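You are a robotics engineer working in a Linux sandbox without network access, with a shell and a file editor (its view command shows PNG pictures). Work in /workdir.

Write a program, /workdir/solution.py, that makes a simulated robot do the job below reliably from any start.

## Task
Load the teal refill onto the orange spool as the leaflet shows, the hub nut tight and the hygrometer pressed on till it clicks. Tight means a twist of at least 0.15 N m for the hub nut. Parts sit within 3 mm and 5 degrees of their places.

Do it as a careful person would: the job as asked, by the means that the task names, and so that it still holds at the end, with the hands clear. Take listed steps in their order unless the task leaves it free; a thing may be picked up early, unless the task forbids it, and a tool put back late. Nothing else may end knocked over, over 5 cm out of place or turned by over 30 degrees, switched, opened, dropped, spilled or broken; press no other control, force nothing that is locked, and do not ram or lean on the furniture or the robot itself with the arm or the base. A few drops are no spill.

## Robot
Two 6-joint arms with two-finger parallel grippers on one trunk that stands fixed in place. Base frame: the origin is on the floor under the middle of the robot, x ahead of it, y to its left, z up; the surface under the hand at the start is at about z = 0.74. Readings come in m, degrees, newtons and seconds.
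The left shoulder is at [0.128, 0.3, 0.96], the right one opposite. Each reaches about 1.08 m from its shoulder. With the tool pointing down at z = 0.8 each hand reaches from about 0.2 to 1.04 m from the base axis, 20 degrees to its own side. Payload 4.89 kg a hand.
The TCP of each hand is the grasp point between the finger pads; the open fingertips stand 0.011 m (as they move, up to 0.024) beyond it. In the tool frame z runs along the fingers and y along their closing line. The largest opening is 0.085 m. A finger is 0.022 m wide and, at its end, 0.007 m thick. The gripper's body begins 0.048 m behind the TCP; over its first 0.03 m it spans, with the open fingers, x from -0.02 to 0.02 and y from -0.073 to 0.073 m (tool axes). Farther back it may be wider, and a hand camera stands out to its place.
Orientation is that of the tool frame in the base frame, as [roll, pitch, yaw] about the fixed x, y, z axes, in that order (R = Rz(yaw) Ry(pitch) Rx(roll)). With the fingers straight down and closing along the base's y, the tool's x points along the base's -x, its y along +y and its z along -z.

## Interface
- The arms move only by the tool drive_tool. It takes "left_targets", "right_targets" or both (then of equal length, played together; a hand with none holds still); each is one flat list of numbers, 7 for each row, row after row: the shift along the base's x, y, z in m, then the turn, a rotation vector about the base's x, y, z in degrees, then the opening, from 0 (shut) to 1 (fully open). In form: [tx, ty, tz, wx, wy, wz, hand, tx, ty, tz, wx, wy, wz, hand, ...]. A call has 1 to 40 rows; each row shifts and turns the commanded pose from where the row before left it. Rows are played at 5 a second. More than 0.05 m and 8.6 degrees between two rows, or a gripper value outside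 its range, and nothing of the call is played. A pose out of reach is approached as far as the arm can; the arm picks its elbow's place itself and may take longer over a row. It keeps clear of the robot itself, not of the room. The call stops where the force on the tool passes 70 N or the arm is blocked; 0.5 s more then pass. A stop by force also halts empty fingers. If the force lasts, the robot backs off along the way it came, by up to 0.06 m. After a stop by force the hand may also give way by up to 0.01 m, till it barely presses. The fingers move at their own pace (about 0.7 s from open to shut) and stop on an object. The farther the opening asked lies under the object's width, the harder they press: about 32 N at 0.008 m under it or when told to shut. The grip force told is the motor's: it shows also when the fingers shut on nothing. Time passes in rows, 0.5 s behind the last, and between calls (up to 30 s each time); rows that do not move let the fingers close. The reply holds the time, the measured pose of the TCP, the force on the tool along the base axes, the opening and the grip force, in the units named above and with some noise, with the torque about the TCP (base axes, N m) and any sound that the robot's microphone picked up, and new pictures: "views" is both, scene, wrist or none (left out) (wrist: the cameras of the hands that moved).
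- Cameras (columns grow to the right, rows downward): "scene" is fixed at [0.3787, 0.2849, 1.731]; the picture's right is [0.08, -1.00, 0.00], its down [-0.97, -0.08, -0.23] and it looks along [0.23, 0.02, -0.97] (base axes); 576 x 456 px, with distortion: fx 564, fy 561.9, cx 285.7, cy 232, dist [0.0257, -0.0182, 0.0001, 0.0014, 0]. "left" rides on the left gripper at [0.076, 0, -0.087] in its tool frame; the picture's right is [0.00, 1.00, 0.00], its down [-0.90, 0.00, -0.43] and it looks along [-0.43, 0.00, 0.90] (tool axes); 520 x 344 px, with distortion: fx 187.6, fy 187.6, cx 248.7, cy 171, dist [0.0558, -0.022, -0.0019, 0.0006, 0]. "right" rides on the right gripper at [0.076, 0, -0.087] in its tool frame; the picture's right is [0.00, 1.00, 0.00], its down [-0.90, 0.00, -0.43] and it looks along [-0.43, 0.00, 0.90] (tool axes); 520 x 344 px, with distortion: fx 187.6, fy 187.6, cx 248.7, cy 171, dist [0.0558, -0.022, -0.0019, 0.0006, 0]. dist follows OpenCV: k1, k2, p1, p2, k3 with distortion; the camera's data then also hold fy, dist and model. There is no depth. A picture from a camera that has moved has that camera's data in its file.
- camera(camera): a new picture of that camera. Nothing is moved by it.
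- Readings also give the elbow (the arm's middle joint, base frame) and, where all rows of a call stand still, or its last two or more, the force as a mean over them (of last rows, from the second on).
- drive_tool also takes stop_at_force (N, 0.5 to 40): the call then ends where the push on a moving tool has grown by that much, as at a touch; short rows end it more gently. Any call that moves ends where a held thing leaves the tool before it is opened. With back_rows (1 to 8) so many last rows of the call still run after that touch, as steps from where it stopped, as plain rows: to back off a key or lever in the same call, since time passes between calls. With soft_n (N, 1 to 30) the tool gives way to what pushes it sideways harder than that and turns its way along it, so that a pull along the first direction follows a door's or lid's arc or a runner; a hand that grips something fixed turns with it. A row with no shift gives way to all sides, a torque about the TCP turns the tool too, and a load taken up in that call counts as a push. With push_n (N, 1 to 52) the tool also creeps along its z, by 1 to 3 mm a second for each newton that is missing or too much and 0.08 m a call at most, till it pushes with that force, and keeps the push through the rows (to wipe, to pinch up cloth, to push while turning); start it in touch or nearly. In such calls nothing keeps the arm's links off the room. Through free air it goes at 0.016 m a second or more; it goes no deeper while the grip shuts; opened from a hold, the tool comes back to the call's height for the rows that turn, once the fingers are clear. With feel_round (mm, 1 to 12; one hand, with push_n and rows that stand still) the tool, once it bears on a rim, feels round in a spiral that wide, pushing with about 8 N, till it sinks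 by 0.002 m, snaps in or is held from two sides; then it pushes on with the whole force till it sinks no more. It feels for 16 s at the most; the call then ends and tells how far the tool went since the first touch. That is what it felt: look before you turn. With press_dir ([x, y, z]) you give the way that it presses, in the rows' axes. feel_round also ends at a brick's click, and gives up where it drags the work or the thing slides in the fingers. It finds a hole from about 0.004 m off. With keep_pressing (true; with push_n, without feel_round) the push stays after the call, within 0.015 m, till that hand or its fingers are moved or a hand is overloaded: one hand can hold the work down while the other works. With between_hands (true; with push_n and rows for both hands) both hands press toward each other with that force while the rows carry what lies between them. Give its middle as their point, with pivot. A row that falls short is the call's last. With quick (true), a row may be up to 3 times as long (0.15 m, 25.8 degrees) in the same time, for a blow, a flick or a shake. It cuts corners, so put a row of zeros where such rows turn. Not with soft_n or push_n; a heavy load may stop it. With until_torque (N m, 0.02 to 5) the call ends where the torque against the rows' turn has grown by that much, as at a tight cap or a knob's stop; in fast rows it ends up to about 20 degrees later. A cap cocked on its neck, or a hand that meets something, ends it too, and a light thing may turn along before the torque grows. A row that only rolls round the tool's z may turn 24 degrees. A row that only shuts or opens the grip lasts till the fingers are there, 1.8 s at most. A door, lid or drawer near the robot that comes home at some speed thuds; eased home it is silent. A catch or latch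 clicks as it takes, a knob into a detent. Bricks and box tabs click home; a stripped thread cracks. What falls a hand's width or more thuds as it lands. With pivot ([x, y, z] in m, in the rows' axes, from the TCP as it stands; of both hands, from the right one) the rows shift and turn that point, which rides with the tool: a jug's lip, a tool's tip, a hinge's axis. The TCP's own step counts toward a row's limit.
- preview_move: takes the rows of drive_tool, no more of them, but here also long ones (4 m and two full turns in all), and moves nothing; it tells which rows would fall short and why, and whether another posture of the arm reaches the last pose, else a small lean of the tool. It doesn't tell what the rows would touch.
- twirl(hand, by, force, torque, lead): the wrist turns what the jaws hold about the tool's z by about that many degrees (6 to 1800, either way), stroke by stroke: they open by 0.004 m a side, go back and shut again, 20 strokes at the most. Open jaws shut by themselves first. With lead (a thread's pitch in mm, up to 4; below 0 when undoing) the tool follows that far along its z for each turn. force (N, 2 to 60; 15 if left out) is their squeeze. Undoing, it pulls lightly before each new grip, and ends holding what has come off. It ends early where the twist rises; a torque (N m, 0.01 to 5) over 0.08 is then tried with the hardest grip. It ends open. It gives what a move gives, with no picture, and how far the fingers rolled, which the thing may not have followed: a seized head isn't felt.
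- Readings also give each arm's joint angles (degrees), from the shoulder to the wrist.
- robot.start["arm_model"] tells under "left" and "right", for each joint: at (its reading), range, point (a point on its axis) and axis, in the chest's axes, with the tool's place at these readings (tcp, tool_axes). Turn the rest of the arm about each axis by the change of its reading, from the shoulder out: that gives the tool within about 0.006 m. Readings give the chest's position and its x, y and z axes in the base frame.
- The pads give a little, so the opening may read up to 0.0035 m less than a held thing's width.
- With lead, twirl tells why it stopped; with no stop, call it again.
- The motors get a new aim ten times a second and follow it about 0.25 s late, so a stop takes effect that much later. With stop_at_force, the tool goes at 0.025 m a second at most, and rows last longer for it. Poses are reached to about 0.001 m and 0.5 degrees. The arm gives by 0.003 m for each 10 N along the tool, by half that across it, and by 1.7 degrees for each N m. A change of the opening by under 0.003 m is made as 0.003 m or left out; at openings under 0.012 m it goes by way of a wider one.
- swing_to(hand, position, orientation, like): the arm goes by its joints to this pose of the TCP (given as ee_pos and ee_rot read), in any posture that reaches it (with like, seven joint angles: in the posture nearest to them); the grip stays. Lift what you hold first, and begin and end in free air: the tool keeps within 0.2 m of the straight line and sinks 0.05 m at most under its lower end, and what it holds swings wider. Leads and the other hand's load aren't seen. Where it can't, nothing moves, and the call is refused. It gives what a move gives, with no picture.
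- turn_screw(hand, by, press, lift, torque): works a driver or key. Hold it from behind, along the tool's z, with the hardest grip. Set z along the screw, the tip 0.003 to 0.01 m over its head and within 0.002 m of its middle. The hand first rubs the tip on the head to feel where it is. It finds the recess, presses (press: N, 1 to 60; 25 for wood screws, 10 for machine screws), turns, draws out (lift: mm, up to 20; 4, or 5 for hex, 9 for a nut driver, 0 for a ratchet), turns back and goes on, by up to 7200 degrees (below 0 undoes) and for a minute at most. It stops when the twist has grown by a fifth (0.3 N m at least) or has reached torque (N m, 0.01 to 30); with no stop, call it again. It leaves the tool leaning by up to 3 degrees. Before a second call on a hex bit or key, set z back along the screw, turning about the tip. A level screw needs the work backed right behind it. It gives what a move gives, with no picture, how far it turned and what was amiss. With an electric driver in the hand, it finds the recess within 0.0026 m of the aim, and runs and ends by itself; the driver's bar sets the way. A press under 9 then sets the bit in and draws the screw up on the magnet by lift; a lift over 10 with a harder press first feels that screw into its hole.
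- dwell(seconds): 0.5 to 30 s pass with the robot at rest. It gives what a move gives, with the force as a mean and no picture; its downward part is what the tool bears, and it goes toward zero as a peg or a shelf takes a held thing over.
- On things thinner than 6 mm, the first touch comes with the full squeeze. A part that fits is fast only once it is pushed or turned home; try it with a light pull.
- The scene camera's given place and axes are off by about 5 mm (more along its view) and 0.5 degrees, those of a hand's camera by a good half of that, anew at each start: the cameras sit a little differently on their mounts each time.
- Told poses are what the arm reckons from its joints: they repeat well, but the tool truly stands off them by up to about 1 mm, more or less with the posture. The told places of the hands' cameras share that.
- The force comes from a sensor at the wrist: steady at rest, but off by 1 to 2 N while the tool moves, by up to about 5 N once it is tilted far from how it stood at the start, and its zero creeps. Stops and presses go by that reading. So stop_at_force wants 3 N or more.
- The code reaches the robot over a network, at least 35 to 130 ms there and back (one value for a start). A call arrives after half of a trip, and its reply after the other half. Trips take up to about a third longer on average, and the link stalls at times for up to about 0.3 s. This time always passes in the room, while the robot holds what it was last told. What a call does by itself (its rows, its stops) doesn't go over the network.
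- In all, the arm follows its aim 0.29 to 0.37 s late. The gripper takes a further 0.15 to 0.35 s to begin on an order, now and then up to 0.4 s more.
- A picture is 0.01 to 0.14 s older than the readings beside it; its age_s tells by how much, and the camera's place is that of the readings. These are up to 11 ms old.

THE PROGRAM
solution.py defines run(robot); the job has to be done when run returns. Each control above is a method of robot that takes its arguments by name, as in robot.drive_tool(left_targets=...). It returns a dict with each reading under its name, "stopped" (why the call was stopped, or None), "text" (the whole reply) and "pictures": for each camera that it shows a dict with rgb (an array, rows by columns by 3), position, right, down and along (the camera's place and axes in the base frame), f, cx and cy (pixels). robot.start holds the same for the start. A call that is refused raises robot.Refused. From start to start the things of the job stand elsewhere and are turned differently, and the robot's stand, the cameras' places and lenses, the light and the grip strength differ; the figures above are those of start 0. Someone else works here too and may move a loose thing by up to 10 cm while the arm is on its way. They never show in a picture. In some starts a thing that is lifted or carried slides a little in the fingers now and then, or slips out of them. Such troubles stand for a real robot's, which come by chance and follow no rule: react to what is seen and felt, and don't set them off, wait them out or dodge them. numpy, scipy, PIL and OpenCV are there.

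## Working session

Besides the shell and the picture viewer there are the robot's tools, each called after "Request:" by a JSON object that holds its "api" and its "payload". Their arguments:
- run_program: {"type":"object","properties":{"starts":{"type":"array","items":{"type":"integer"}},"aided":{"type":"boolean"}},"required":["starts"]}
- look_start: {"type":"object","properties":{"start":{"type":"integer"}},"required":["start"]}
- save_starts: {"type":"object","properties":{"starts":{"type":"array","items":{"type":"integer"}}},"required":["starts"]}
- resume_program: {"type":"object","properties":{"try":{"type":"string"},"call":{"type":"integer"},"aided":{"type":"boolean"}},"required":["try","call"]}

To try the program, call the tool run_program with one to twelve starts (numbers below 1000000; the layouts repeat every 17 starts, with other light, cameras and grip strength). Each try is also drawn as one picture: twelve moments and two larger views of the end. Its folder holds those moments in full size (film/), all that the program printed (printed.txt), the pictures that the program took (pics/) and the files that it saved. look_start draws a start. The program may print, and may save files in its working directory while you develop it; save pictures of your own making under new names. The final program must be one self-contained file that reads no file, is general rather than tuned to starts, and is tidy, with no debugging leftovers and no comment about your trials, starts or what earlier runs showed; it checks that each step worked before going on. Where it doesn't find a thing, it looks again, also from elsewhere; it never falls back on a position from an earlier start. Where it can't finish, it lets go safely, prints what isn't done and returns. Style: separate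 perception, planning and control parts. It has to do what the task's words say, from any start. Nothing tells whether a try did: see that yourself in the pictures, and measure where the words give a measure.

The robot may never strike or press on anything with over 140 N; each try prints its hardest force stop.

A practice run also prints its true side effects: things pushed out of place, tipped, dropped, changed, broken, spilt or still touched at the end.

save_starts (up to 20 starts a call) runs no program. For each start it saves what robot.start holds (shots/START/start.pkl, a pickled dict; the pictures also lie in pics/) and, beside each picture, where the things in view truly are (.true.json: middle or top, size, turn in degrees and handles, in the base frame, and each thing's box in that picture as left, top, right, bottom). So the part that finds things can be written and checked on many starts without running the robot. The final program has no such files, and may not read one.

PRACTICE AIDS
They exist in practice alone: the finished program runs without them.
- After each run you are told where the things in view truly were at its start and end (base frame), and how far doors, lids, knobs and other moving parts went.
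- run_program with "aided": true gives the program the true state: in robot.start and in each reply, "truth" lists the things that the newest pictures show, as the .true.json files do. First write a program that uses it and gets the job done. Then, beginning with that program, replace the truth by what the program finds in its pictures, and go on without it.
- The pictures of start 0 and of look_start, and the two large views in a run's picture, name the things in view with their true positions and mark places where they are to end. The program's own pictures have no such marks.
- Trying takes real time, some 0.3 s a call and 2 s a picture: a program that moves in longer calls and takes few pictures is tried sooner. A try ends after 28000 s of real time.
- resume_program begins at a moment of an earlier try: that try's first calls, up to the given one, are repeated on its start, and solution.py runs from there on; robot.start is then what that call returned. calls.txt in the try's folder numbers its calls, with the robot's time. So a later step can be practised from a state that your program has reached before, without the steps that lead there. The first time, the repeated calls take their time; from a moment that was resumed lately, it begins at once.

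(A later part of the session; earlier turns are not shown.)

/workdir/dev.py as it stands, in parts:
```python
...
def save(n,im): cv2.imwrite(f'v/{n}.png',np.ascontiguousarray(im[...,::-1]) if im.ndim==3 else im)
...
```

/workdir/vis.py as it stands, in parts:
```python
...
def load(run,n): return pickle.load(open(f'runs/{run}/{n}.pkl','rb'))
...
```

```bash
cd /workdir; cat src/b_view.py src/c_fit.py
```

```text
# =============================================================================
# Perception: pictures
# =============================================================================

def ramp(value, low, high):
    return np.clip((value - low) / (high - low), 0.0, 1.0)


def likeness(material, rgb):
    """How well white-balanced colours (board brightness about 150) suit a material, 0 to 1."""
    log = np.log(np.maximum(rgb, 0.0) + 8.0)
    red, yellow = log[..., 0] - log[..., 1], log[..., 1] - log[..., 2]
    bright = rgb.max(-1)
    if material == ORANGE:
        glaring = ramp(red - 0.5 * yellow, 0.06, 0.14) * ramp(bright, 150.0, 185.0)
        return np.maximum(ramp(red, 0.24, 0.42), glaring) * ramp(yellow, -0.05, 0.10)
    if material == HOLLOW:
        return ramp(-bright, -150.0, -100.0) * ramp(red - 0.3 * yellow, 0.0, 0.15)
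    if material == SLOTS:
        return ramp(bright, 40.0, 80.0) * ramp(red, -0.12, -0.04)
    if material == TEAL:
        return ramp(-red, 0.12, 0.40)
    if material == CARD:
        return ramp(red, -0.15, 0.10)
    if material == BLACK:
        warm = np.maximum(log[..., 0] - log[..., 2], 0.0)
        return ramp(-bright * (1 + 2 * warm), -120.0, -65.0)
    if material == DISPLAY:
        return ramp(bright, 45.0, 80.0) * ramp(-red, -0.14, -0.06)
    if material == WOOD:
        return (ramp(red, 0.04, 0.10) * ramp(-red, -0.36, -0.26) * ramp(yellow, 0.10, 0.18)
                * ramp(bright, 25.0, 45.0))
    return ramp(bright, 40.0, 80.0) * ramp(-np.abs(red + yellow), -0.34, -0.18)


def plausibility(material, rgb):
    """As likeness, but allowing for the grey glare on black parts."""
    suits = likeness(material, rgb)
    return np.maximum(suits, 0.55 * likeness(WHITE, rgb)) if material == BLACK else suits


class View:
    """One picture with its camera. A hand camera's view also knows the tool and its fingers."""

    def __init__(self, picture, mount_error=None, finger_width=None):
        axes = np.array([picture["right"], picture["down"], picture["along"]], float).T
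        self.told = Pose(np.array(picture["position"], float), Rotation.from_matrix(axes).as_matrix())
        self.correct(np.zeros(6) if mount_error is None else mount_error)
        self.focal = np.array([picture["f"], picture.get("fy", picture["f"])], float)
        self.middle = np.array([picture["cx"], picture["cy"]], float)
        self.distortion = np.array(picture.get("dist", np.zeros(5)), float)
        self.rgb = self._balanced(np.asarray(picture["rgb"], np.float32)[..., :3])
        self.covered = np.zeros(self.rgb.shape[:2], np.float32)
        self.tool = None
        if finger_width is not None:
            self.tool = self.told @ CAMERA_MOUNT.inverse()
            self._cover([self.tool.apply(points) for points in gripper_blocks(finger_width)],
                        2 if mount_error is not None else 6)

    def correct(self, mount_error):
        self.camera = self.told @ Pose(mount_error[:3], turn(mount_error[3:]))

    @staticmethod
    def _balanced(rgb):
        sample = cv2.blur(rgb, (5, 5))[::4, ::4].reshape(-1, 3)
        sample = sample[sample.min(1) > 40]
        log = np.log(sample + 8.0)
        grey = sample[log.max(1) - log.min(1) < 0.2]
        if len(grey) < 200:
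            return rgb
        cast = np.median(grey / grey.mean(1, keepdims=True), 0)
        level = np.clip(185.0 / np.percentile(sample.max(1), 90), 0.7, 1.5)
        return (rgb * (level / cast)).astype(np.float32)

    def _cover(self, blocks, margin):
        mask = np.zeros_like(self.covered)
        for points in blocks:
            pixels = self.project(points)
            pixels = pixels[np.isfinite(pixels).all(1)]
            if len(pixels) > 2:
                cv2.fillConvexPoly(mask, cv2.convexHull(np.round(pixels).astype(np.int32)), 1.0)
        self.covered = np.maximum(self.covered, cv2.dilate(mask, np.ones((2 * margin + 1,) * 2, np.uint8)))

    def behind(self, part, pose):
        """This view without the region that a held part hides."""
        view = copy.copy(self)
        view._cover([part.rims(pose)], 3)
        return view

    def project(self, points):
        """Pixels of base-frame points; NaN for points far outside the field of view."""
        local = (np.asarray(points) - self.camera.p) @ self.camera.R
        depth = np.where(local[..., 2] > 0.005, local[..., 2], np.nan)
        x, y = local[..., 0] / depth, local[..., 1] / depth
        k1, k2, p1, p2, k3 = self.distortion
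        r2 = x * x + y * y
        r2 = np.where(r2 < 3.2, r2, np.nan)
        radial = 1 + r2 * (k1 + r2 * (k2 + r2 * k3))
        bent = np.stack([x * radial + 2 * p1 * x * y + p2 * (r2 + 2 * x * x),
                         y * radial + p1 * (r2 + 2 * y * y) + 2 * p2 * x * y], -1)
        return bent * self.focal + self.middle

    def pixel_size(self, point):
        return float(np.linalg.norm(point - self.camera.p) / self.focal[0])

    @staticmethod
    def _lookup(image, pixels, outside):
        grid = np.nan_to_num(pixels, nan=-9.0).astype(np.float32)
        return cv2.remap(image, grid[..., 0], grid[..., 1], cv2.INTER_LINEAR,
                         borderMode=cv2.BORDER_CONSTANT, borderValue=outside)

    def colour_at(self, pixels):
        """Colours at a two-dimensional array of pixels."""
        return self._lookup(self.rgb, pixels, (0.0, 0.0, 0.0))

    def _slots(self):
        """Where thin orange marks alternate with white, as on the pod."""
        rgb = cv2.GaussianBlur(self.rgb, (0, 0), 0.6)
        warmth = (rgb[..., 0] - rgb[..., 2]) / (rgb[..., 0] + rgb[..., 2] + 16)
        window = np.ones((9, 9), np.uint8)
        marks = cv2.morphologyEx(np.maximum(warmth, 0), cv2.MORPH_TOPHAT, window) * (rgb[..., 1] > rgb[..., 2])
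        gaps = cv2.morphologyEx(warmth, cv2.MORPH_BLACKHAT, window) * (warmth < 0.25)
        lit = rgb.max(-1) > 45
        marks, gaps = (cv2.GaussianBlur(np.minimum(a, 0.2) * lit, (0, 0), 2.5) for a in (marks, gaps))
        mixed = cv2.GaussianBlur(self.rgb, (0, 0), 2.0)
        red, yellow = np.moveaxis(-np.diff(np.log(mixed + 8.0)), -1, 0)
        salmon = ramp(red, 0.03, 0.09) * ramp(-red, -0.50, -0.38) * ramp(red - 0.7 * yellow, -0.02, 0.03)
        bleached = ramp(mixed.min(-1), 130.0, 160.0)
        strength = ramp(np.sqrt(marks * gaps), 0.008, 0.028) * ramp(mixed.max(-1), 55.0, 85.0)
        return (np.maximum(salmon, bleached) * strength).astype(np.float32)

    def material_at(self, material, pixels, judge=likeness):
        return self._lookup(self._slots, pixels, 0.0) if material == SLOTS else judge(material, self.colour_at(pixels))

    def shows(self, pixels):
        """Whether pixels lie in the picture and clear of the gripper."""
        return self._lookup(self.covered, pixels, 1.0) < 0.01


# =============================================================================
# Perception: fitting part models to the edges in a picture
# =============================================================================

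def _in_hole(points):
    radius = np.hypot(points[:, 0], points[:, 1])
    angle = np.radians(wrap(np.degrees(np.arctan2(points[:, 1], points[:, 0])), 360 / HOLE_COUNT))
    return radius ** 2 + HOLE_CIRCLE ** 2 - 2 * radius * HOLE_CIRCLE * np.cos(angle) < HOLE_RADIUS ** 2


def _hit_tube(tube, origin, rays):
    """Distance at which each ray meets a tube (inf where it misses), and the material there."""
    with np.errstate(divide="ignore", invalid="ignore"):
        planes = (np.array([[tube.low], [tube.high]]) - origin[2]) / rays[:, 2]
        a = rays[:, 0] ** 2 + rays[:, 1] ** 2
        b = (rays[:, :2] @ origin[:2]) / a
        base = b * b - (origin[:2] @ origin[:2]) / a
        outer, inner = np.sqrt(base + tube.outer ** 2 / a), np.sqrt(base + tube.inner ** 2 / a)
        enter, leave = np.maximum(planes.min(0), -b - outer), np.minimum(planes.max(0), -b + outer)
        enter = np.where(np.abs(enter + b) < inner, inner - b, enter)
        hit = (enter < leave) & (enter > 0)
    first = origin + rays * np.where(hit, enter, 0.0)[:, None]
    if tube.holes:
        hit &= ~(_in_hole(first) & _in_hole(origin + rays * np.where(hit, leave, 0.0)[:, None]))
    material = np.full(len(rays), tube.material)
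    if tube.top != AIR:
        x0, x1, y0, y1 = DISPLAY_BOX if tube.top == DISPLAY else (-1, 1, -1, 1)
        material[(first[:, 2] > tube.high - 1e-6) & (x0 < first[:, 0]) & (first[:, 0] < x1)
                 & (y0 < first[:, 1]) & (first[:, 1] < y1)] = tube.top
    return np.where(hit, enter, np.inf), material


def cast_rays(origin, rays, bodies):
    """First hits of unit rays among (part, pose) bodies: distance, material and body number."""
    distance = np.full(len(rays), np.inf)
    material, owner = np.full(len(rays), AIR), np.full(len(rays), -1)
    for number, (part, pose) in enumerate(bodies):
        local_origin, local_rays = (origin - pose.p) @ pose.R, rays @ pose.R
        for tube in part.tubes:
            found, stuff = _hit_tube(tube, local_origin, local_rays)
            nearer = found < distance
            distance[nearer], material[nearer], owner[nearer] = found[nearer], stuff[nearer], number
    return distance, material, owner


def _outline(part, eye, spacing):
    """Points and tangents, in the part's frame, of all lines that may show as an edge."""
    pieces = []

    def circle(centre, radius, height):
        angles = np.linspace(0, 360, max(10, int(2 * np.pi * radius / spacing)), endpoint=False)
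        pieces.append((centre + radius * heading(angles) + Z * height, heading(angles + 90)))

    def line(a, b):
        count = max(2, int(np.linalg.norm(b - a) / spacing))
        share = (np.arange(count)[:, None] + 0.5) / count
        pieces.append((a + share * (b - a), np.tile(unit(b - a), (count, 1))))

    for tube in part.tubes:
        for height in (tube.low, tube.high):
            circle(np.zeros(3), tube.outer, height)
            if tube.inner > 0:
                circle(np.zeros(3), tube.inner, height)
            for centre in HOLE_CIRCLE * heading(np.arange(HOLE_COUNT) * 360 / HOLE_COUNT) if tube.holes else ():
                circle(centre, HOLE_RADIUS, height)
        away = np.hypot(eye[0], eye[1])
        if away > tube.outer and tube.high - tube.low > 2 * spacing:
            for side in (1, -1):
                angle = np.arctan2(eye[1], eye[0]) + side * np.arccos(tube.outer / away)
                foot = tube.outer * heading(np.degrees(angle))
                line(foot + Z * tube.low, foot + Z * tube.high)
        if tube.top == DISPLAY:
            x0, x1, y0, y1 = DISPLAY_BOX
            corners = np.array([(x0, y0), (x1, y0), (x1, y1), (x0, y1), (x0, y0)])
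            for a, b in zip(corners, corners[1:]):
                line(np.append(a, tube.high), np.append(b, tube.high))
    return np.concatenate([p for p, _ in pieces]), np.concatenate([t for _, t in pieces])


@dataclass
class Edges:
    """Model edge points that a view should show, with the material on their two sides."""
    points: np.ndarray
    normals: np.ndarray
    inside: np.ndarray
    outside: np.ndarray


def visible_edges(view, part, pose, others):
    eye = view.camera.p
    size = view.pixel_size(part.centre(pose))
    points, tangents = _outline(part, (eye - pose.p) @ pose.R, size * (2.0 if part.radius < 0.04 else 3.0))
    points, tangents = pose.apply(points), tangents @ pose.R.T
    sight = points - eye
    distance = np.linalg.norm(sight, axis=1)
    across = unit(np.cross(sight, tangents)) * (distance / view.focal[0])[:, None]
    rays = np.concatenate([unit(sight + k * across) for k in (-1.8, -0.12, 0.12, 1.8)])
    depth, material, owner = (a.reshape(4, -1) for a in cast_rays(eye, rays, [(part, pose), *others]))
    look = np.where(material == SLOTS, WHITE, material)
    on_part = (owner == 0) & (np.abs(depth - distance) < 0.008)
    flip = ~on_part[1]
    keep = ((look[1] != look[2]) & (look[0] == look[1]) & (look[2] == look[3])
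            & (on_part[1] | on_part[2]) & (depth[1:3].min(0) > distance - 0.008))
    pixels = view.project(points)
    along = unit(view.project(points + 1e-4 * tangents) - pixels)
    normals = np.stack([along[:, 1], -along[:, 0]], 1)
    outward = view.project(points + np.where(flip[:, None], -across, across)) - pixels
    normals *= np.sign((normals * outward).sum(1))[:, None]
    keep &= np.isfinite(normals).all(1)
    keep &= view.shows(pixels[:, None] + np.array([[-1.5], [1.5]]) * normals[:, None]).all(1)
    inside, outside = np.where(flip, material[2], material[1]), np.where(flip, material[1], material[2])
    return Edges(points[keep], normals[keep], inside[keep], outside[keep])


def measure_edges(view, edges, reach):
    """Offset in pixels from each model edge to the best real edge within reach, and its strength."""
    steps = np.arange(-reach - 2.5, reach + 2.6, 0.5)
    pixels = view.project(edges.points)[:, None] + steps[:, None] * edges.normals[:, None]
    rgb, shown = view.colour_at(pixels), view.shows(pixels)
    smooth = ndimage.uniform_filter1d(rgb, 3, axis=1)
    near_in, near_out, far_in, far_out = smooth[:, 3:-7], smooth[:, 7:-3], smooth[:, 1:-9], smooth[:, 9:-1]
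    change = np.log(np.maximum(near_out, 0) + 15) - np.log(np.maximum(near_in, 0) + 15)
    shade = change.mean(-1)
    contrast = np.sqrt(shade ** 2 + 3 * ((change - shade[..., None]) ** 2).sum(-1))
    suits = np.zeros_like(contrast)
    for inside, outside in set(zip(edges.inside, edges.outside)):
        rows = (edges.inside == inside) & (edges.outside == outside)
        beyond = (1 - (0.45 if inside in (WHITE, LID, SLOTS, BLACK) else 0.85) * likeness(inside, far_out[rows])
                  if outside == AIR else plausibility(outside, far_out[rows]))
        if inside == BLACK:
            beyond = beyond * ((shade[rows] > 0) | (change[rows, :, 0] - change[rows, :, 2] > 0.15))
        suits[rows] = plausibility(inside, far_in[rows]) * beyond
    offsets = steps[5:-5]
    suits *= shown[:, 3:-7] & shown[:, 7:-3]
    best = np.argmax(contrast / (contrast + 0.6) * suits / (1 + 0.7 * (offsets / reach) ** 2), 1)
    rows = np.arange(len(best))
    window = rgb[rows[:, None], best[:, None] + np.arange(1, 10)]
    step = window[:, -1] - window[:, 0]
    share = ((window - window[:, :1]) * step[:, None]).sum(-1) / ((step ** 2).sum(-1, keepdims=True) + 1e-6)
    exact = 2.0 - 0.5 * (np.clip(share, 0, 1).sum(1) - 0.5)
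    strength = ramp(contrast[rows, best], 0.06, 0.25) * ramp(suits[rows, best], 0.15, 0.55)
    return offsets[best] + exact, strength


def edge_slopes(view, edges):
    """Pixels that each edge moves along its normal per metre of shift along x, y and z."""
    pixels = view.project(edges.points)
    moves = [((view.project(edges.points + 1e-5 * axis) - pixels) * edges.normals).sum(1) for axis in (X, Y, Z)]
    return np.nan_to_num(np.stack(moves, 1) / 1e-5)


@dataclass
class Fit:
    pose: Pose
    quality: float
    count: int


@dataclass
class Belief:
    """Expected pose, with the spread of shifts and turns along the given axes. A part's own spin is only damped."""
    pose: Pose
    shift: tuple
    turn: tuple
    axes: np.ndarray = field(default_factory=lambda: np.eye(3))

    def equations(self, part, pose):
        error = np.concatenate([(part.centre(self.pose) - part.centre(pose)) @ self.axes,
                                swing(pose.axis, self.pose.axis) @ self.axes])
        spread = np.array([*self.shift, *self.turn], float)
        return np.kron(np.eye(2), self.axes.T) / spread[:, None], error / spread


def resting(pose):
    return Belief(pose, (0.05, 0.05, 0.0002), (0.01, 0.01, 3.0))


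def loose(pose):
    return Belief(pose, (0.05, 0.05, 0.008), (12.0, 12.0, 6.0))


EDGE_NOISE = 0.9
MOUNT_SPREAD = np.array([0.004, 0.004, 0.004, 0.4, 0.4, 0.4])


def fit_part(views, part, belief, others=(), reaches=(6, 4, 3, 2, 1.5), start=None, mount_error=None):
    """Fit a part's pose to its edges. A mount_error array, if given, is refined in place with it."""
    pose = belief.pose if start is None else start
    unknowns = 6 if mount_error is None else 12
    quality, count = 0.0, 0
    for reach in reaches:
        centre = part.centre(pose)
        slopes, offsets, strengths, shares = [], [], [], []
        for view in views:
            edges = visible_edges(view, part, pose, others)
            if len(edges.points) == 0:
                continue
            offset, strength = measure_edges(view, edges, reach)
            slope = edge_slopes(view, edges)
            columns = [slope, np.radians(np.cross(edges.points - centre, slope))]
            if mount_error is not None:
                columns += [-slope @ view.camera.R,
                            -np.radians(np.cross(edges.points - view.camera.p, slope)) @ view.camera.R]
            slopes.append(np.hstack(columns))
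            offsets.append(offset)
            strengths.append(strength)
            shares.append(np.where(edges.inside == SLOTS, 0.25, 1.0))
        count = sum(map(len, offsets))
        if count < 12:
            return Fit(pose, 0.0, count)
        slope, offset, strength, share = map(np.concatenate, (slopes, offsets, strengths, shares))
        prior, wanted = np.zeros((unknowns, unknowns)), np.zeros(unknowns)
        prior[:6, :6], wanted[:6] = belief.equations(part, pose)
        if mount_error is not None:
            prior[6:, 6:], wanted[6:] = np.diag(1 / MOUNT_SPREAD), -mount_error / MOUNT_SPREAD
        change = np.zeros(unknowns)
        for scale in np.geomspace(reach, max(0.45, reach / 3), 5):
            weight = share * strength / (1 + ((offset - slope @ change) / scale) ** 2) ** 2 / max(EDGE_NOISE, scale) ** 2
            change = np.linalg.solve((slope.T * weight) @ slope + prior.T @ prior,
                                     (slope.T * weight) @ offset + prior.T @ wanted)
        pose = pose.turned(change[3:6], centre).shifted(change[:3])
        if mount_error is not None:
            mount_error += change[6:]
            for view in views:
                view.correct(mount_error)
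        quality = float(np.average(strength * np.exp(-((offset - slope @ change) / 0.9) ** 2), weights=share))
    return Fit(pose, quality, count)
```

```bash
cd /workdir; cat src/d_find.py
```

```text
# =============================================================================
# Perception: finding the board and the parts
# =============================================================================

class Map:
    """A level grid over the work place, onto which views are drawn."""

    def __init__(self, x_range, y_range, step):
        self.step = step
        self.x, self.y = np.meshgrid(np.arange(*x_range, step), np.arange(*y_range, step), indexing="ij")

    def pixels(self, view, height):
        return view.project(np.stack([self.x, self.y, np.full_like(self.x, height)], -1))

    def draw(self, views, material, height):
        """How much the views show a material at this height, and where they show anything."""
        found, seen = np.zeros(self.x.shape), np.zeros(self.x.shape)
        for view in views:
            pixels = self.pixels(view, height)
            shown = view.shows(pixels)
            found += view.material_at(material, pixels) * shown
            seen += shown
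        return found / np.maximum(seen, 1), np.minimum(seen, 1)

    def offsets(self, reach):
        count = int(np.ceil(reach / self.step))
        return np.mgrid[-count:count + 1, -count:count + 1] * self.step

    @staticmethod
    def mean(values, shown, stencil, unseen):
        """Mean of the shown values under a stencil; it tends to unseen where little is shown."""
        stencil = (stencil / stencil.sum()).astype(np.float32)
        total, weight = (cv2.filter2D(a.astype(np.float32), -1, stencil, borderType=cv2.BORDER_CONSTANT)
                         for a in (values * shown, shown))
        return (total + 0.15 * unseen * (1 - weight)) / (weight + 0.15 * (1 - weight))

    def place(self, index, height):
        return np.array([self.x.flat[index], self.y.flat[index], height])

    def peaks(self, score, floor, count):
        top = score >= cv2.dilate(score.astype(np.float32), np.ones((7, 7), np.uint8)) - 1e-6
        indices = np.flatnonzero(top & (score > floor))
        return indices[np.argsort(-score.flat[indices])][:count]


def find_board(views):
    """Pose of the middle of the spool board's top, and how clearly it showed (0 to 1)."""
    grid = Map((0.15, 1.15), (-0.05, 0.90), 0.003)
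    height = TABLE_Z + BOARD_THICKNESS
    wood, seen = np.zeros(grid.x.shape), np.zeros(grid.x.shape)
    for view in views:
        pixels = grid.pixels(view, height)
        rgb = view.colour_at(pixels)
        uncovered = 1 - np.maximum(likeness(ORANGE, rgb), likeness(TEAL, rgb))
        shown = view.shows(pixels) * uncovered * (0.3 if view.tool is None else 1)
        wood += likeness(WOOD, rgb) * shown
        seen += shown
    wood, seen = wood / np.maximum(seen, 1e-6), np.minimum(seen / 0.3, 1)
    dx, dy = grid.offsets(0.26)
    best, clearest = None, 0.0
    for yaw in np.arange(-12.0, 12.1, 1.0):
        cos, sin, _ = heading(yaw)
        beyond = np.maximum(np.abs(dx * cos + dy * sin) - BOARD_SIZE[0] / 2,
                            np.abs(dy * cos - dx * sin) - BOARD_SIZE[1] / 2)
        score = (grid.mean(wood, seen, (beyond < 0) * np.where(beyond > -0.015, 1.0, 0.15), 0.0)
                 - grid.mean(wood, seen, (0 < beyond) & (beyond < 0.015), 0.5))
        if score.max() > clearest:
            best, clearest = upright(grid.place(score.argmax(), height), yaw), float(score.max())
    return best, clearest


RECOGNISED = 0.30


def lying_pod(centre, bearing):
    """The pod on its side, with its cap toward bearing."""
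    return Pose(centre - heading(bearing) * POD.height / 2, turn(Z * bearing) @ turn(Y * 90))


def spot(views, part, grid, level, allowed, count):
    """Likely poses of a part that rests at this level, the likeliest first."""
    dx, dy = grid.offsets(max(part.radius, part.height / 2) + 0.016)

    def contrast(drawn, inside):
        gap = ndimage.distance_transform_edt(~inside) * grid.step
        around = grid.mean(*drawn, (0.004 < gap) & (gap < 0.013), 0.3)
        return np.maximum(grid.mean(*drawn, inside, 0.0) - 0.6 * around, 0.0)

    radius = np.hypot(dx, dy)
    scores = [contrast(grid.draw(views, material, level + height), (inner <= radius) & (radius <= outer))
              for material, height, inner, outer in part.signs]
    score = np.prod(scores, 0) ** (1 / len(scores)) * allowed
    poses = [upright(grid.place(index, level)) for index in grid.peaks(score, 0.15, count)]
    if part is POD:
        slots, white = (grid.draw(views, material, level + 0.02) for material in (SLOTS, WHITE))
        white = white[0] * (1 - slots[0]), white[1]
        bearings, scores = np.arange(0, 360, 15), []
        for cos, sin, _ in heading(bearings):
            along, within = dx * cos + dy * sin + POD.height / 2, np.abs(dy * cos - dx * sin) < 0.012
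            band, cap = (within & (tube.low < along) & (along < tube.high) for tube in POD.tubes[2:])
            scores.append(np.sqrt(contrast(slots, band) * contrast(white, cap)) * allowed)
        poses += [lying_pod(grid.place(index, level + POD.radius), bearings[np.argmax(scores, 0).flat[index]])
                  for index in grid.peaks(np.max(scores, 0), 0.15, count)]
    return poses


def agreement(views, part, pose, others):
    """How well the colours inside a part's outline suit it (0 to 1), by its worst material or its bore too."""
    centre, size = part.centre(pose), np.hypot(part.radius, part.height / 2)
    bore = min(tube.inner for tube in part.tubes)
    samples = []
    for view in views:
        sheet = np.mgrid[-1:1:31j, -1:1:31j].reshape(2, -1).T * size
        points = centre + sheet @ turn(swing(Z, centre - view.camera.p))[:, :2].T
        _, material, owner = cast_rays(view.camera.p, unit(points - view.camera.p), [(part, pose), *others])
        pixels = view.project(points)[None]
        shown = view.shows(pixels)[0]
        seen, through = shown & (owner == 0), shown & (owner < 0) & (np.linalg.norm(sheet, axis=1) < 0.85 * bore)
        if through.any():
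            samples.append((AIR, 1 - view.material_at(part.tubes[0].material, pixels[:, through])[0]))
        samples += [(stuff, view.material_at(stuff, pixels[:, seen & (material == stuff)], plausibility)[0])
                    for stuff in set(material[seen])]
    by_material = [np.concatenate([v for s, v in samples if s == stuff]) for stuff in {s for s, _ in samples}]
    means = [values.mean() for values in by_material if len(values) >= 15]
    return float(np.sqrt(np.mean(means) * min(means))) if means else 0.0


def turned_to_pattern(views, part, pose):
    """The pose turned about its axis so that holes, straps or display lie where the views show them."""
    if not part.pattern:
        return pose
    material, radius, height, repeats = part.pattern
    angles = np.arange(360.0)
    ring = pose.apply(radius * np.array([0.92, 1.0, 1.08])[:, None, None] * heading(angles) + Z * height)
    gaps, seen = np.zeros(360 // repeats), np.full(360 // repeats, 1e-6)
    for view in views:
        pixels = view.project(ring)
        shown = view.shows(pixels)
        gaps += ((1 - view.material_at(material, pixels)) * shown).reshape(-1, len(gaps)).sum(0)
        seen += shown.reshape(-1, len(gaps)).sum(0)
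    profile = np.maximum(gaps / seen - np.median(gaps / seen), 0.0) ** 2
    phase = np.angle(profile @ np.exp(1j * np.radians(repeats * angles[:len(gaps)])), deg=True) / repeats
    return pose.turned(pose.axis * phase)


def scored_fit(views, part, belief, others, keep_turn=False):
    """A fit whose quality also counts the colours within the outline."""
    def turned(pose):
        return pose if keep_turn else turned_to_pattern(views, part, pose)

    rough = fit_part(views, part, belief, others, (6, 4), turned(belief.pose))
    fit = fit_part(views, part, belief, others, (3, 2, 1.5), turned(rough.pose))
    evidence = min(1.0, fit.count / 40)
    quality = evidence * fit.quality * agreement(views, part, fit.pose, others) ** 0.7
    return Fit(turned(fit.pose) if part is REFILL else fit.pose, quality, fit.count)


def on_ground(scene, part, pose):
    """The pose made level and set on the board or the table."""
    centre = part.centre(pose)
    ground = float(scene.ground(centre))
    if part is POD and pose.tilt > 45:
        bearing = np.degrees(np.arctan2(pose.axis[1], pose.axis[0]))
        return lying_pod(np.array([centre[0], centre[1], ground + POD.radius]), bearing)
    return upright([centre[0], centre[1], ground], pose.yaw)


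def examine(views, part, guess, scene, thorough=True):
    """The best fit near a guess: resting level if that suits the pictures, else aslant."""
    others = scene.bodies(part)
    level = on_ground(scene, part, guess)
    best = scored_fit(views, part, resting(level), others)
    if not thorough:
        return best
    starts = [best.pose if best.quality > RECOGNISED else guess, guess]
    if best.quality < 0.6:
        centre = part.centre(guess)
        slant = np.degrees(np.arcsin(min(0.45, 0.012 / part.radius)))
        starts += [guess.turned(slant * way, centre) for way in heading(np.arange(0, 360, 60))]
    aslant = max((scored_fit(views, part, loose(start), others) for start in starts), key=lambda fit: fit.quality)
    sunk = TABLE_Z - part.lowest(aslant.pose) > 0.005
    differs = (angle_between(aslant.pose.axis, level.axis) > 2.5
               or abs(part.centre(aslant.pose)[2] - part.centre(level)[2]) > 0.004)
    return aslant if differs and not sunk and aslant.quality > best.quality + 0.05 else best


def find_part(views, part, scene, near=None):
    """The best fit of a part on or around the board, or within 0.16 m of near; None if there is none."""
    middle, reach = (scene.board.p, 0.42) if near is None else (near, 0.24)
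    grid = Map(middle[0] + np.array([-reach, reach]), middle[1] + np.array([-reach, reach]), 0.003)
    points = np.stack([grid.x, grid.y, np.full_like(grid.x, TABLE_Z)], -1)
    allowed = ((scene.behind_board(points) < 0.06) & (grid.y < scene.wall + 0.02)
               & (np.hypot(grid.x - middle[0], grid.y - middle[1]) < reach - (0.0 if near is None else 0.08)))
    if part is LOWER and UPPER in scene.poses:
        allowed &= np.linalg.norm(points - scene.poses[UPPER].p, axis=-1) > UPPER.radius
    guesses = spot(views, part, grid, scene.board.p[2], allowed, 3)
    ranked = sorted(guesses, key=lambda guess: -examine(views, part, guess, scene, thorough=False).quality)[:2]
    if UPPER in scene.mounted and not part.members:
        on_spool = np.linalg.norm(points - scene.poses[LOWER].p, axis=-1) < UPPER.radius
        ranked += spot(views, part, grid, scene.poses[UPPER].p[2] + 0.015, on_spool, 1)
    fits = [examine(views, part, guess, scene) for guess in ranked]
    for fit in fits:
        fit.quality *= 1 - 0.6 * ramp(scene.behind_board(part.centre(fit.pose)), 0.02, 0.05)
    trace_fits(part, fits)  #DEV
    return max(fits, key=lambda fit: fit.quality, default=None)


def recognised(fit):
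    return fit is not None and fit.quality > RECOGNISED


def still_there(view, part, pose, others):
    """Whether a view agrees with a pose, or shows too little of the part to deny it."""
    fit = fit_part([view], part, Belief(pose, (0.001,) * 3, (0.5, 0.5, 1.0)), others, (2, 1.5))
    return fit.count < 30 or fit.quality * agreement([view], part, fit.pose, others) ** 0.7 > 0.5 * RECOGNISED


def calibrate(views, pose, scene):
    """The camera's mounting error and the lower half's fit, from views of it all around."""
    error, others = np.zeros(6), scene.bodies(LOWER)
    for view in views:
        view.correct(error)
    fit = fit_part(views, LOWER, loose(pose), others, (9, 7, 5, 4, 3, 2, 1.5), mount_error=error)
    if fit.pose.tilt < 2.0:
        fit = fit_part(views, LOWER, resting(on_ground(scene, LOWER, fit.pose)), others, (3, 2, 1.5, 1.5),
                       start=fit.pose, mount_error=error)
    return error, fit


def fit_held(view, part, grip, others):
    """The fit of a held part: as expected if that suits the picture, else slid and swung in the fingers."""
    pose, axes = view.tool @ grip, view.tool.R
    firm = scored_fit([view], part, Belief(pose, (0.002, 0.0004, 0.0002), (0.3, 0.3, 0.3), axes), others, keep_turn=True)
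    starts = [firm.pose]
    if firm.quality < 0.55:
        pads = view.tool.apply(Z * (fingertip_reach(part.grip_width) - 0.005))
        swung = [np.zeros(3), *(angle * axes[:, axis] for angle in (-15, 15) for axis in (0, 1))]
        starts += [pose.turned(vector, pads).shifted(-Z * slide) for vector in swung for slide in (0.0, 0.007)]
    swing_spread = (12.0 if part.grip_radius else 2.0, 15.0, 15.0)
    slid = max((scored_fit([view], part, Belief(start, (0.008,) * 3, swing_spread, axes), others, keep_turn=True)
                for start in starts), key=lambda fit: fit.quality)
    trace_fits(part, [firm, slid])  #DEV
    differs = (angle_between(slid.pose.axis, firm.pose.axis) > 1.5
               or np.linalg.norm(part.centre(slid.pose) - part.centre(firm.pose)) > 0.0015)
    return slid if differs and slid.quality > firm.quality + 0.04 else firm


def fit_seated(views, part, scene):
    """The fit of a part that is thought to be on or just over its seat."""
    tilt = 3.0 if part.radius > 0.04 else 0.3
    belief = Belief(scene.poses[part], (0.003, 0.003, 0.004), (tilt, tilt, 3.0))
    return scored_fit(views, part, belief, scene.bodies(part))


def follow_spool(views, scene):
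    """Bring the spool and what is mounted on it to where the views show it. Returns whether they do."""
    whole, pose = scene.spool
    fit = scored_fit(views, whole, resting(pose), scene.bodies(whole))
    if not recognised(fit) or not still_there(views[-1], whole, fit.pose, scene.bodies(whole)):
        views = views[-1:]
        fit = find_part(views, whole, scene, near=pose.p)
    trace_fits(whole, [fit])  #DEV
    if not recognised(fit):
        return False
    scene.move_spool(on_ground(scene, whole, fit.pose))
    for part in scene.mounted:
        pose = scene.poses[part]
        rise = fit.pose.p[2] - scene.poses[LOWER].p[2]
        belief = Belief(pose.shifted(Z * rise), (0.001, 0.001, 0.0001), (0.01, 0.01, 1.0))
        single = fit_part(views, part, belief, scene.bodies(part), (4, 2.5, 1.5))
        if single.count >= 30 and single.quality > RECOGNISED:
            scene.poses[part] = upright([*single.pose.p[:2], pose.p[2]], single.pose.yaw)
    return True
```

```bash
cd /workdir; grep -v '^    ' runs/015_start0/trace.txt | cut -c1-200 | tail -50; cat runs/015_start0/printed.txt | tail -30; ls runs/015_start0
```

```text
lower -0.1 
lower -0.1 
[22] seated upper spool half q0.79 n637 c[0.5868 0.2198 0.7988] tilt 0.3 yaw -54 vs exp [ 0.1 -0.2  0.3] 0.3 | ERR [-1.2 -0.2  0.8] true tilt 0 yaw -161.0
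[24] locate hub nut q0.73 n265 c[0.7241 0.3475 0.755 ] tilt 0.0 yaw -0 | ERR [-0.9 -0.5  0. ] true tilt 0 yaw -90.0
grasp [0.7241 0.3475 0.7713] y-0 l0 o0.079 c0.00
release [0.5861 0.2195 0.8316] y133 l0 o0.075 c0.00
[26] held hub nut q0.71 n161 c[0.5484 0.183  0.8647] tilt 0.5 yaw 136 vs exp [-0.8 -2.2  2.1] 0.6 firm/slid 0.49/0.71 | ERR [-0.6 -3.   1.7] true tilt 0 yaw 42.0
[26] spool lower spool half q0.66 n287 c[0.5858 0.2194 0.7845] tilt 0.0 yaw -17 | ERR [-1.2 -1.6  0.5] true tilt 0 yaw 91.0
release [0.5862 0.2212 0.8295] y130 l1 o0.075 c0.01
[27] held hub nut q0.57 n150 c[0.5856 0.2189 0.8341] tilt 0.2 yaw 133 vs exp [-0.1  0.2 -0. ] 0.1 firm/slid 0.57/0.56 | ERR [-0.4 -2.1  1.1] true tilt 1 yaw 40.0
[27] spool lower spool half q0.65 n550 c[0.5859 0.2193 0.7845] tilt 0.0 yaw -17 | ERR [-1.1 -1.7  0.5] true tilt 0 yaw 91.0
release [0.5863 0.2209 0.8295] y130 l1 o0.075 c0.00
lower 10.5 
lower 10.5 
stroke -265 False T0.04 z 7.7 7.9 
stroke -270 False T0.04 z 5.3 5.3 
stroke -270 False T0.05 z 2.7 2.7 
stroke -107 True T-0.08 z 1.6 1.7 
stroke -9 False T0.35 z 1.0 1.6 
[29] seated hub nut q0.53 n207 c[0.5901 0.2182 0.8147] tilt 0.0 yaw -9 vs exp [ 1.2 -0.2 -0.3] 0.0 | ERR [-0.9  0.2 -0.3] true tilt 0 yaw -158.0
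[31] locate desiccant pod q0.66 n205 c[0.7799 0.0988 0.7553] tilt 90.0 yaw -90 | ERR [ 0.9 -1.2  0.3] true tilt 90 yaw -179.0
grasp 
grasp [0.7799 0.1128 0.7703] y-90 l0 o0.054 c2.42
[33] locate desiccant pod q0.68 n200 c[0.7796 0.099  0.7553] tilt 90.0 yaw -89 | ERR [ 0.6 -1.   0.3] true tilt 90 yaw -179.0
grasp 
grasp [0.7795 0.113  0.7703] y-89 l0 o0.054 c2.40
[35] locate desiccant pod q0.70 n203 c[0.7799 0.0992 0.7553] tilt 90.0 yaw -90 | ERR [ 0.9 -0.8  0.3] true tilt 90 yaw -179.0
grasp 
grasp [0.7798 0.1132 0.7703] y-90 l0 o0.054 c2.40
[37] locate desiccant pod q0.69 n204 c[0.7798 0.0994 0.7553] tilt 90.0 yaw -89 | ERR [ 0.8 -0.6  0.3] true tilt 90 yaw -179.0
grasp 
grasp [0.7797 0.1134 0.7703] y-89 l0 o0.054 c2.38
[39] locate desiccant pod q0.70 n203 c[0.7799 0.099  0.7553] tilt 90.0 yaw -90 | ERR [ 0.9 -1.   0.3] true tilt 90 yaw -179.0
grasp 
grasp [0.7798 0.113  0.7703] y-90 l0 o0.054 c2.40
[41] locate desiccant pod q0.68 n200 c[0.7798 0.0993 0.7553] tilt 90.0 yaw -89 | ERR [ 0.8 -0.7  0.3] true tilt 90 yaw -179.0
grasp 
grasp [0.7796 0.1133 0.7703] y-89 l0 o0.054 c2.39
[43] locate desiccant pod q0.66 n202 c[0.7796 0.099  0.7553] tilt 90.0 yaw -89 | ERR [ 0.6 -1.   0.3] true tilt 90 yaw -179.0
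grasp 
grasp [0.7794 0.113  0.7703] y-89 l0 o0.054 c2.41
[45] locate desiccant pod q0.71 n200 c[0.7798 0.0991 0.7553] tilt 90.0 yaw -89 | ERR [ 0.8 -0.9  0.3] true tilt 90 yaw -179.0
grasp 
grasp [0.7797 0.1131 0.7703] y-89 l0 o0.054 c2.40
[47] locate desiccant pod q0.70 n200 c[0.7799 0.0992 0.7553] tilt 90.0 yaw -89 | ERR [ 0.9 -0.8  0.3] true tilt 90 yaw -179.0
grasp 
grasp [0.7797 0.1132 0.7703] y-89 l0 o0.054 c2.40
[49] locate desiccant pod q0.70 n204 c[0.7797 0.0991 0.7553] tilt 90.0 yaw -89 | ERR [ 0.7 -0.9  0.3] true tilt 90 yaw -179.0
grasp 
grasp [0.7795 0.1131 0.7703] y-89 l0 o0.054 c2.40
mount the desiccant pod: the desiccant pod is out of reach
mount the desiccant pod: the desiccant pod is out of reach
mount the desiccant pod: the desiccant pod is out of reach
mount the desiccant pod: the desiccant pod is out of reach
mount the desiccant pod: the desiccant pod is out of reach
mount the desiccant pod: the desiccant pod is out of reach
mount the desiccant pod: the desiccant pod is out of reach
mount the desiccant pod: the desiccant pod is out of reach
mount the desiccant pod: the desiccant pod is out of reach
mount the desiccant pod: the desiccant pod is out of reach
could not mount the desiccant pod
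Not done: desiccant pod, hygrometer
calls.txt
film
film.png
pics
printed.txt
solution.py
trace.txt
view001.pkl
view002.pkl
view003.pkl
view004.pkl
view005.pkl
view006.pkl
view007.pkl
view008.pkl
view009.pkl
view010.pkl
view011.pkl
view012.pkl
view013.pkl
view014.pkl
view015.pkl
view016.pkl
view017.pkl
view018.pkl
view019.pkl
view020.pkl
view021.pkl
view022.pkl
view023.pkl
view024.pkl
view025.pkl
view026.pkl
view027.pkl
view028.pkl
view029.pkl
view030.pkl
view031.pkl
view032.pkl
view033.pkl
view034.pkl
view035.pkl
view036.pkl
view037.pkl
view038.pkl
view039.pkl
view040.pkl
view041.pkl
view042.pkl
view043.pkl
view044.pkl
view045.pkl
view046.pkl
view047.pkl
view048.pkl
view049.pkl
```

```bash
cd /workdir; cat vis.py; cat t17.py; cat > t18.py <<'E'
import pickle,sys,numpy as np
from PIL import Image
ims=[]
for n in sys.argv[2:]:
    d=pickle.load(open(f'runs/{sys.argv[1]}/view{int(n):03d}.pkl','rb'))
    ims.append(np.asarray(d['picture']['rgb'])[...,:3])
rows=[np.hstack(ims[i:i+2]+[np.zeros_like(ims[0])]*(2-len(ims[i:i+2]))) for i in range(0,len(ims),2)]
Image.fromarray(np.vstack(rows).astype(np.uint8)).save('v/x.png')
E
python t18.py 015_start0 30 31 4 5
```

```text
from lib import *
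from dev import *
def load(run,n): return pickle.load(open(f'runs/{run}/{n}.pkl','rb'))
def tpose(part,t):
    return upright([t['centre'][0],t['centre'][1],t['centre'][2]-part.height/2],t['yaw'])
def tr(r): return {t['name']:t for t in r['truth']}
def draw(view,part,pose,others=(),size=420,cover=True):
    e=visible_edges(view,part,pose,others); px=view.project(e.points)
    c=view.project(part.centre(pose)); rad=max(part.radius,part.height/2)*1.45/view.pixel_size(part.centre(pose))
    k=size/(2*rad); M=np.array([[-k,0,size/2+k*c[0]],[0,-k,size/2+k*c[1]]])
    im=np.clip(view.rgb/255,0,1)**0.7*255
    if cover: im[...,2]+=view.covered*40
    im=cv2.warpAffine(np.clip(im,0,255).astype(np.uint8),M,(size,size),flags=cv2.INTER_CUBIC)
    if len(px):
        off,st=measure_edges(view,e,2)
        for p,o,s in zip(px,off,st):
            q=M@np.append(p,1); cv2.circle(im,(int(round(q[0])),int(round(q[1]))),1,(0,255,0) if abs(o)<0.7 and s>0.5 else (255,0,0),-1)
    return im
import glob
def survey(i):
    o=pickle.load(open(glob.glob(f'runs/01[12]_start{i}/survey.pkl')[0],'rb')); T={}
    for r in o: T.update(tr(r))
    return [View(r['pictures']['left'],None,0.085) for r in o[:4]],[View(r['pictures']['scene']) for r in o[4:]],T
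def u8(v): return np.clip(v.rgb,0,255).astype(np.uint8)
from vis import *
import time,sys
def scene_of(i):
    w,s,T=survey(i)
    b=T['spool board']; sc=Scene(upright([*b['centre'][:2],0.749],wrap(b['yaw']+90,180)))
    for p in PARTS: sc.poses[p]=tpose(p,T[p.name])
    if T[POD.name]['tilt']: sc.poses[POD]=lying_pod(np.array(T[POD.name]['centre']),-90)
    return sc
if __name__=='__main__':
  arm=ArmShape(start(0))
  for i in map(int,sys.argv[1:]):
    sc=scene_of(i); pl=Planner(sc,arm); sc.mounted=[LOWER]; out=f'{i} '; t=time.time()
    if sc.beyond_board(sc.poses[LOWER].p)>-0.03:
        q=sc.free_place(LOWER,sc.poses[LOWER].p,0.047); out+=f'move {np.round((q-sc.poses[LOWER].p)*1000)} '; sc.poses[LOWER]=upright(q)
    for p in PARTS[1:]:
        leans=range(-45,46,5 if p is not REFILL else 15)
        g=pl.grasp(p,sc.poses[p],leans)
        if g is None: out+=f'| {p.name[:3]} NONE'; sc.poses[p]=sc.seat(p); sc.mounted.append(p); continue
        y,l=tool_angles(g.tool); grip=g.tool.inverse()@sc.poses[p]
        r=pl.release(p,grip,sc.seats(p),135 if p is NUT else 0)
        out+=f'| {p.name[:3]} y{y:.0f} l{np.linalg.norm(l):.0f} o{(g.opening-p.grip_width)*1000:.0f} c{g.cost:.2f} '+(f'> y{tool_angles(r.tool)[0]:.0f} d{r.drop*1000:.0f} o{(r.opening-p.grip_width)*1000:.0f} c{r.cost:.2f} ' if r else 'NOREL')
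        if p is NUT: out+=str([int(a) for a in pl.turning_range(sc.seat(NUT).p+Z*0.0225,0.07)])
        sc.poses[p]=sc.seat(p); sc.mounted.append(p)
    print(out,round(time.time()-t),flush=True)
```

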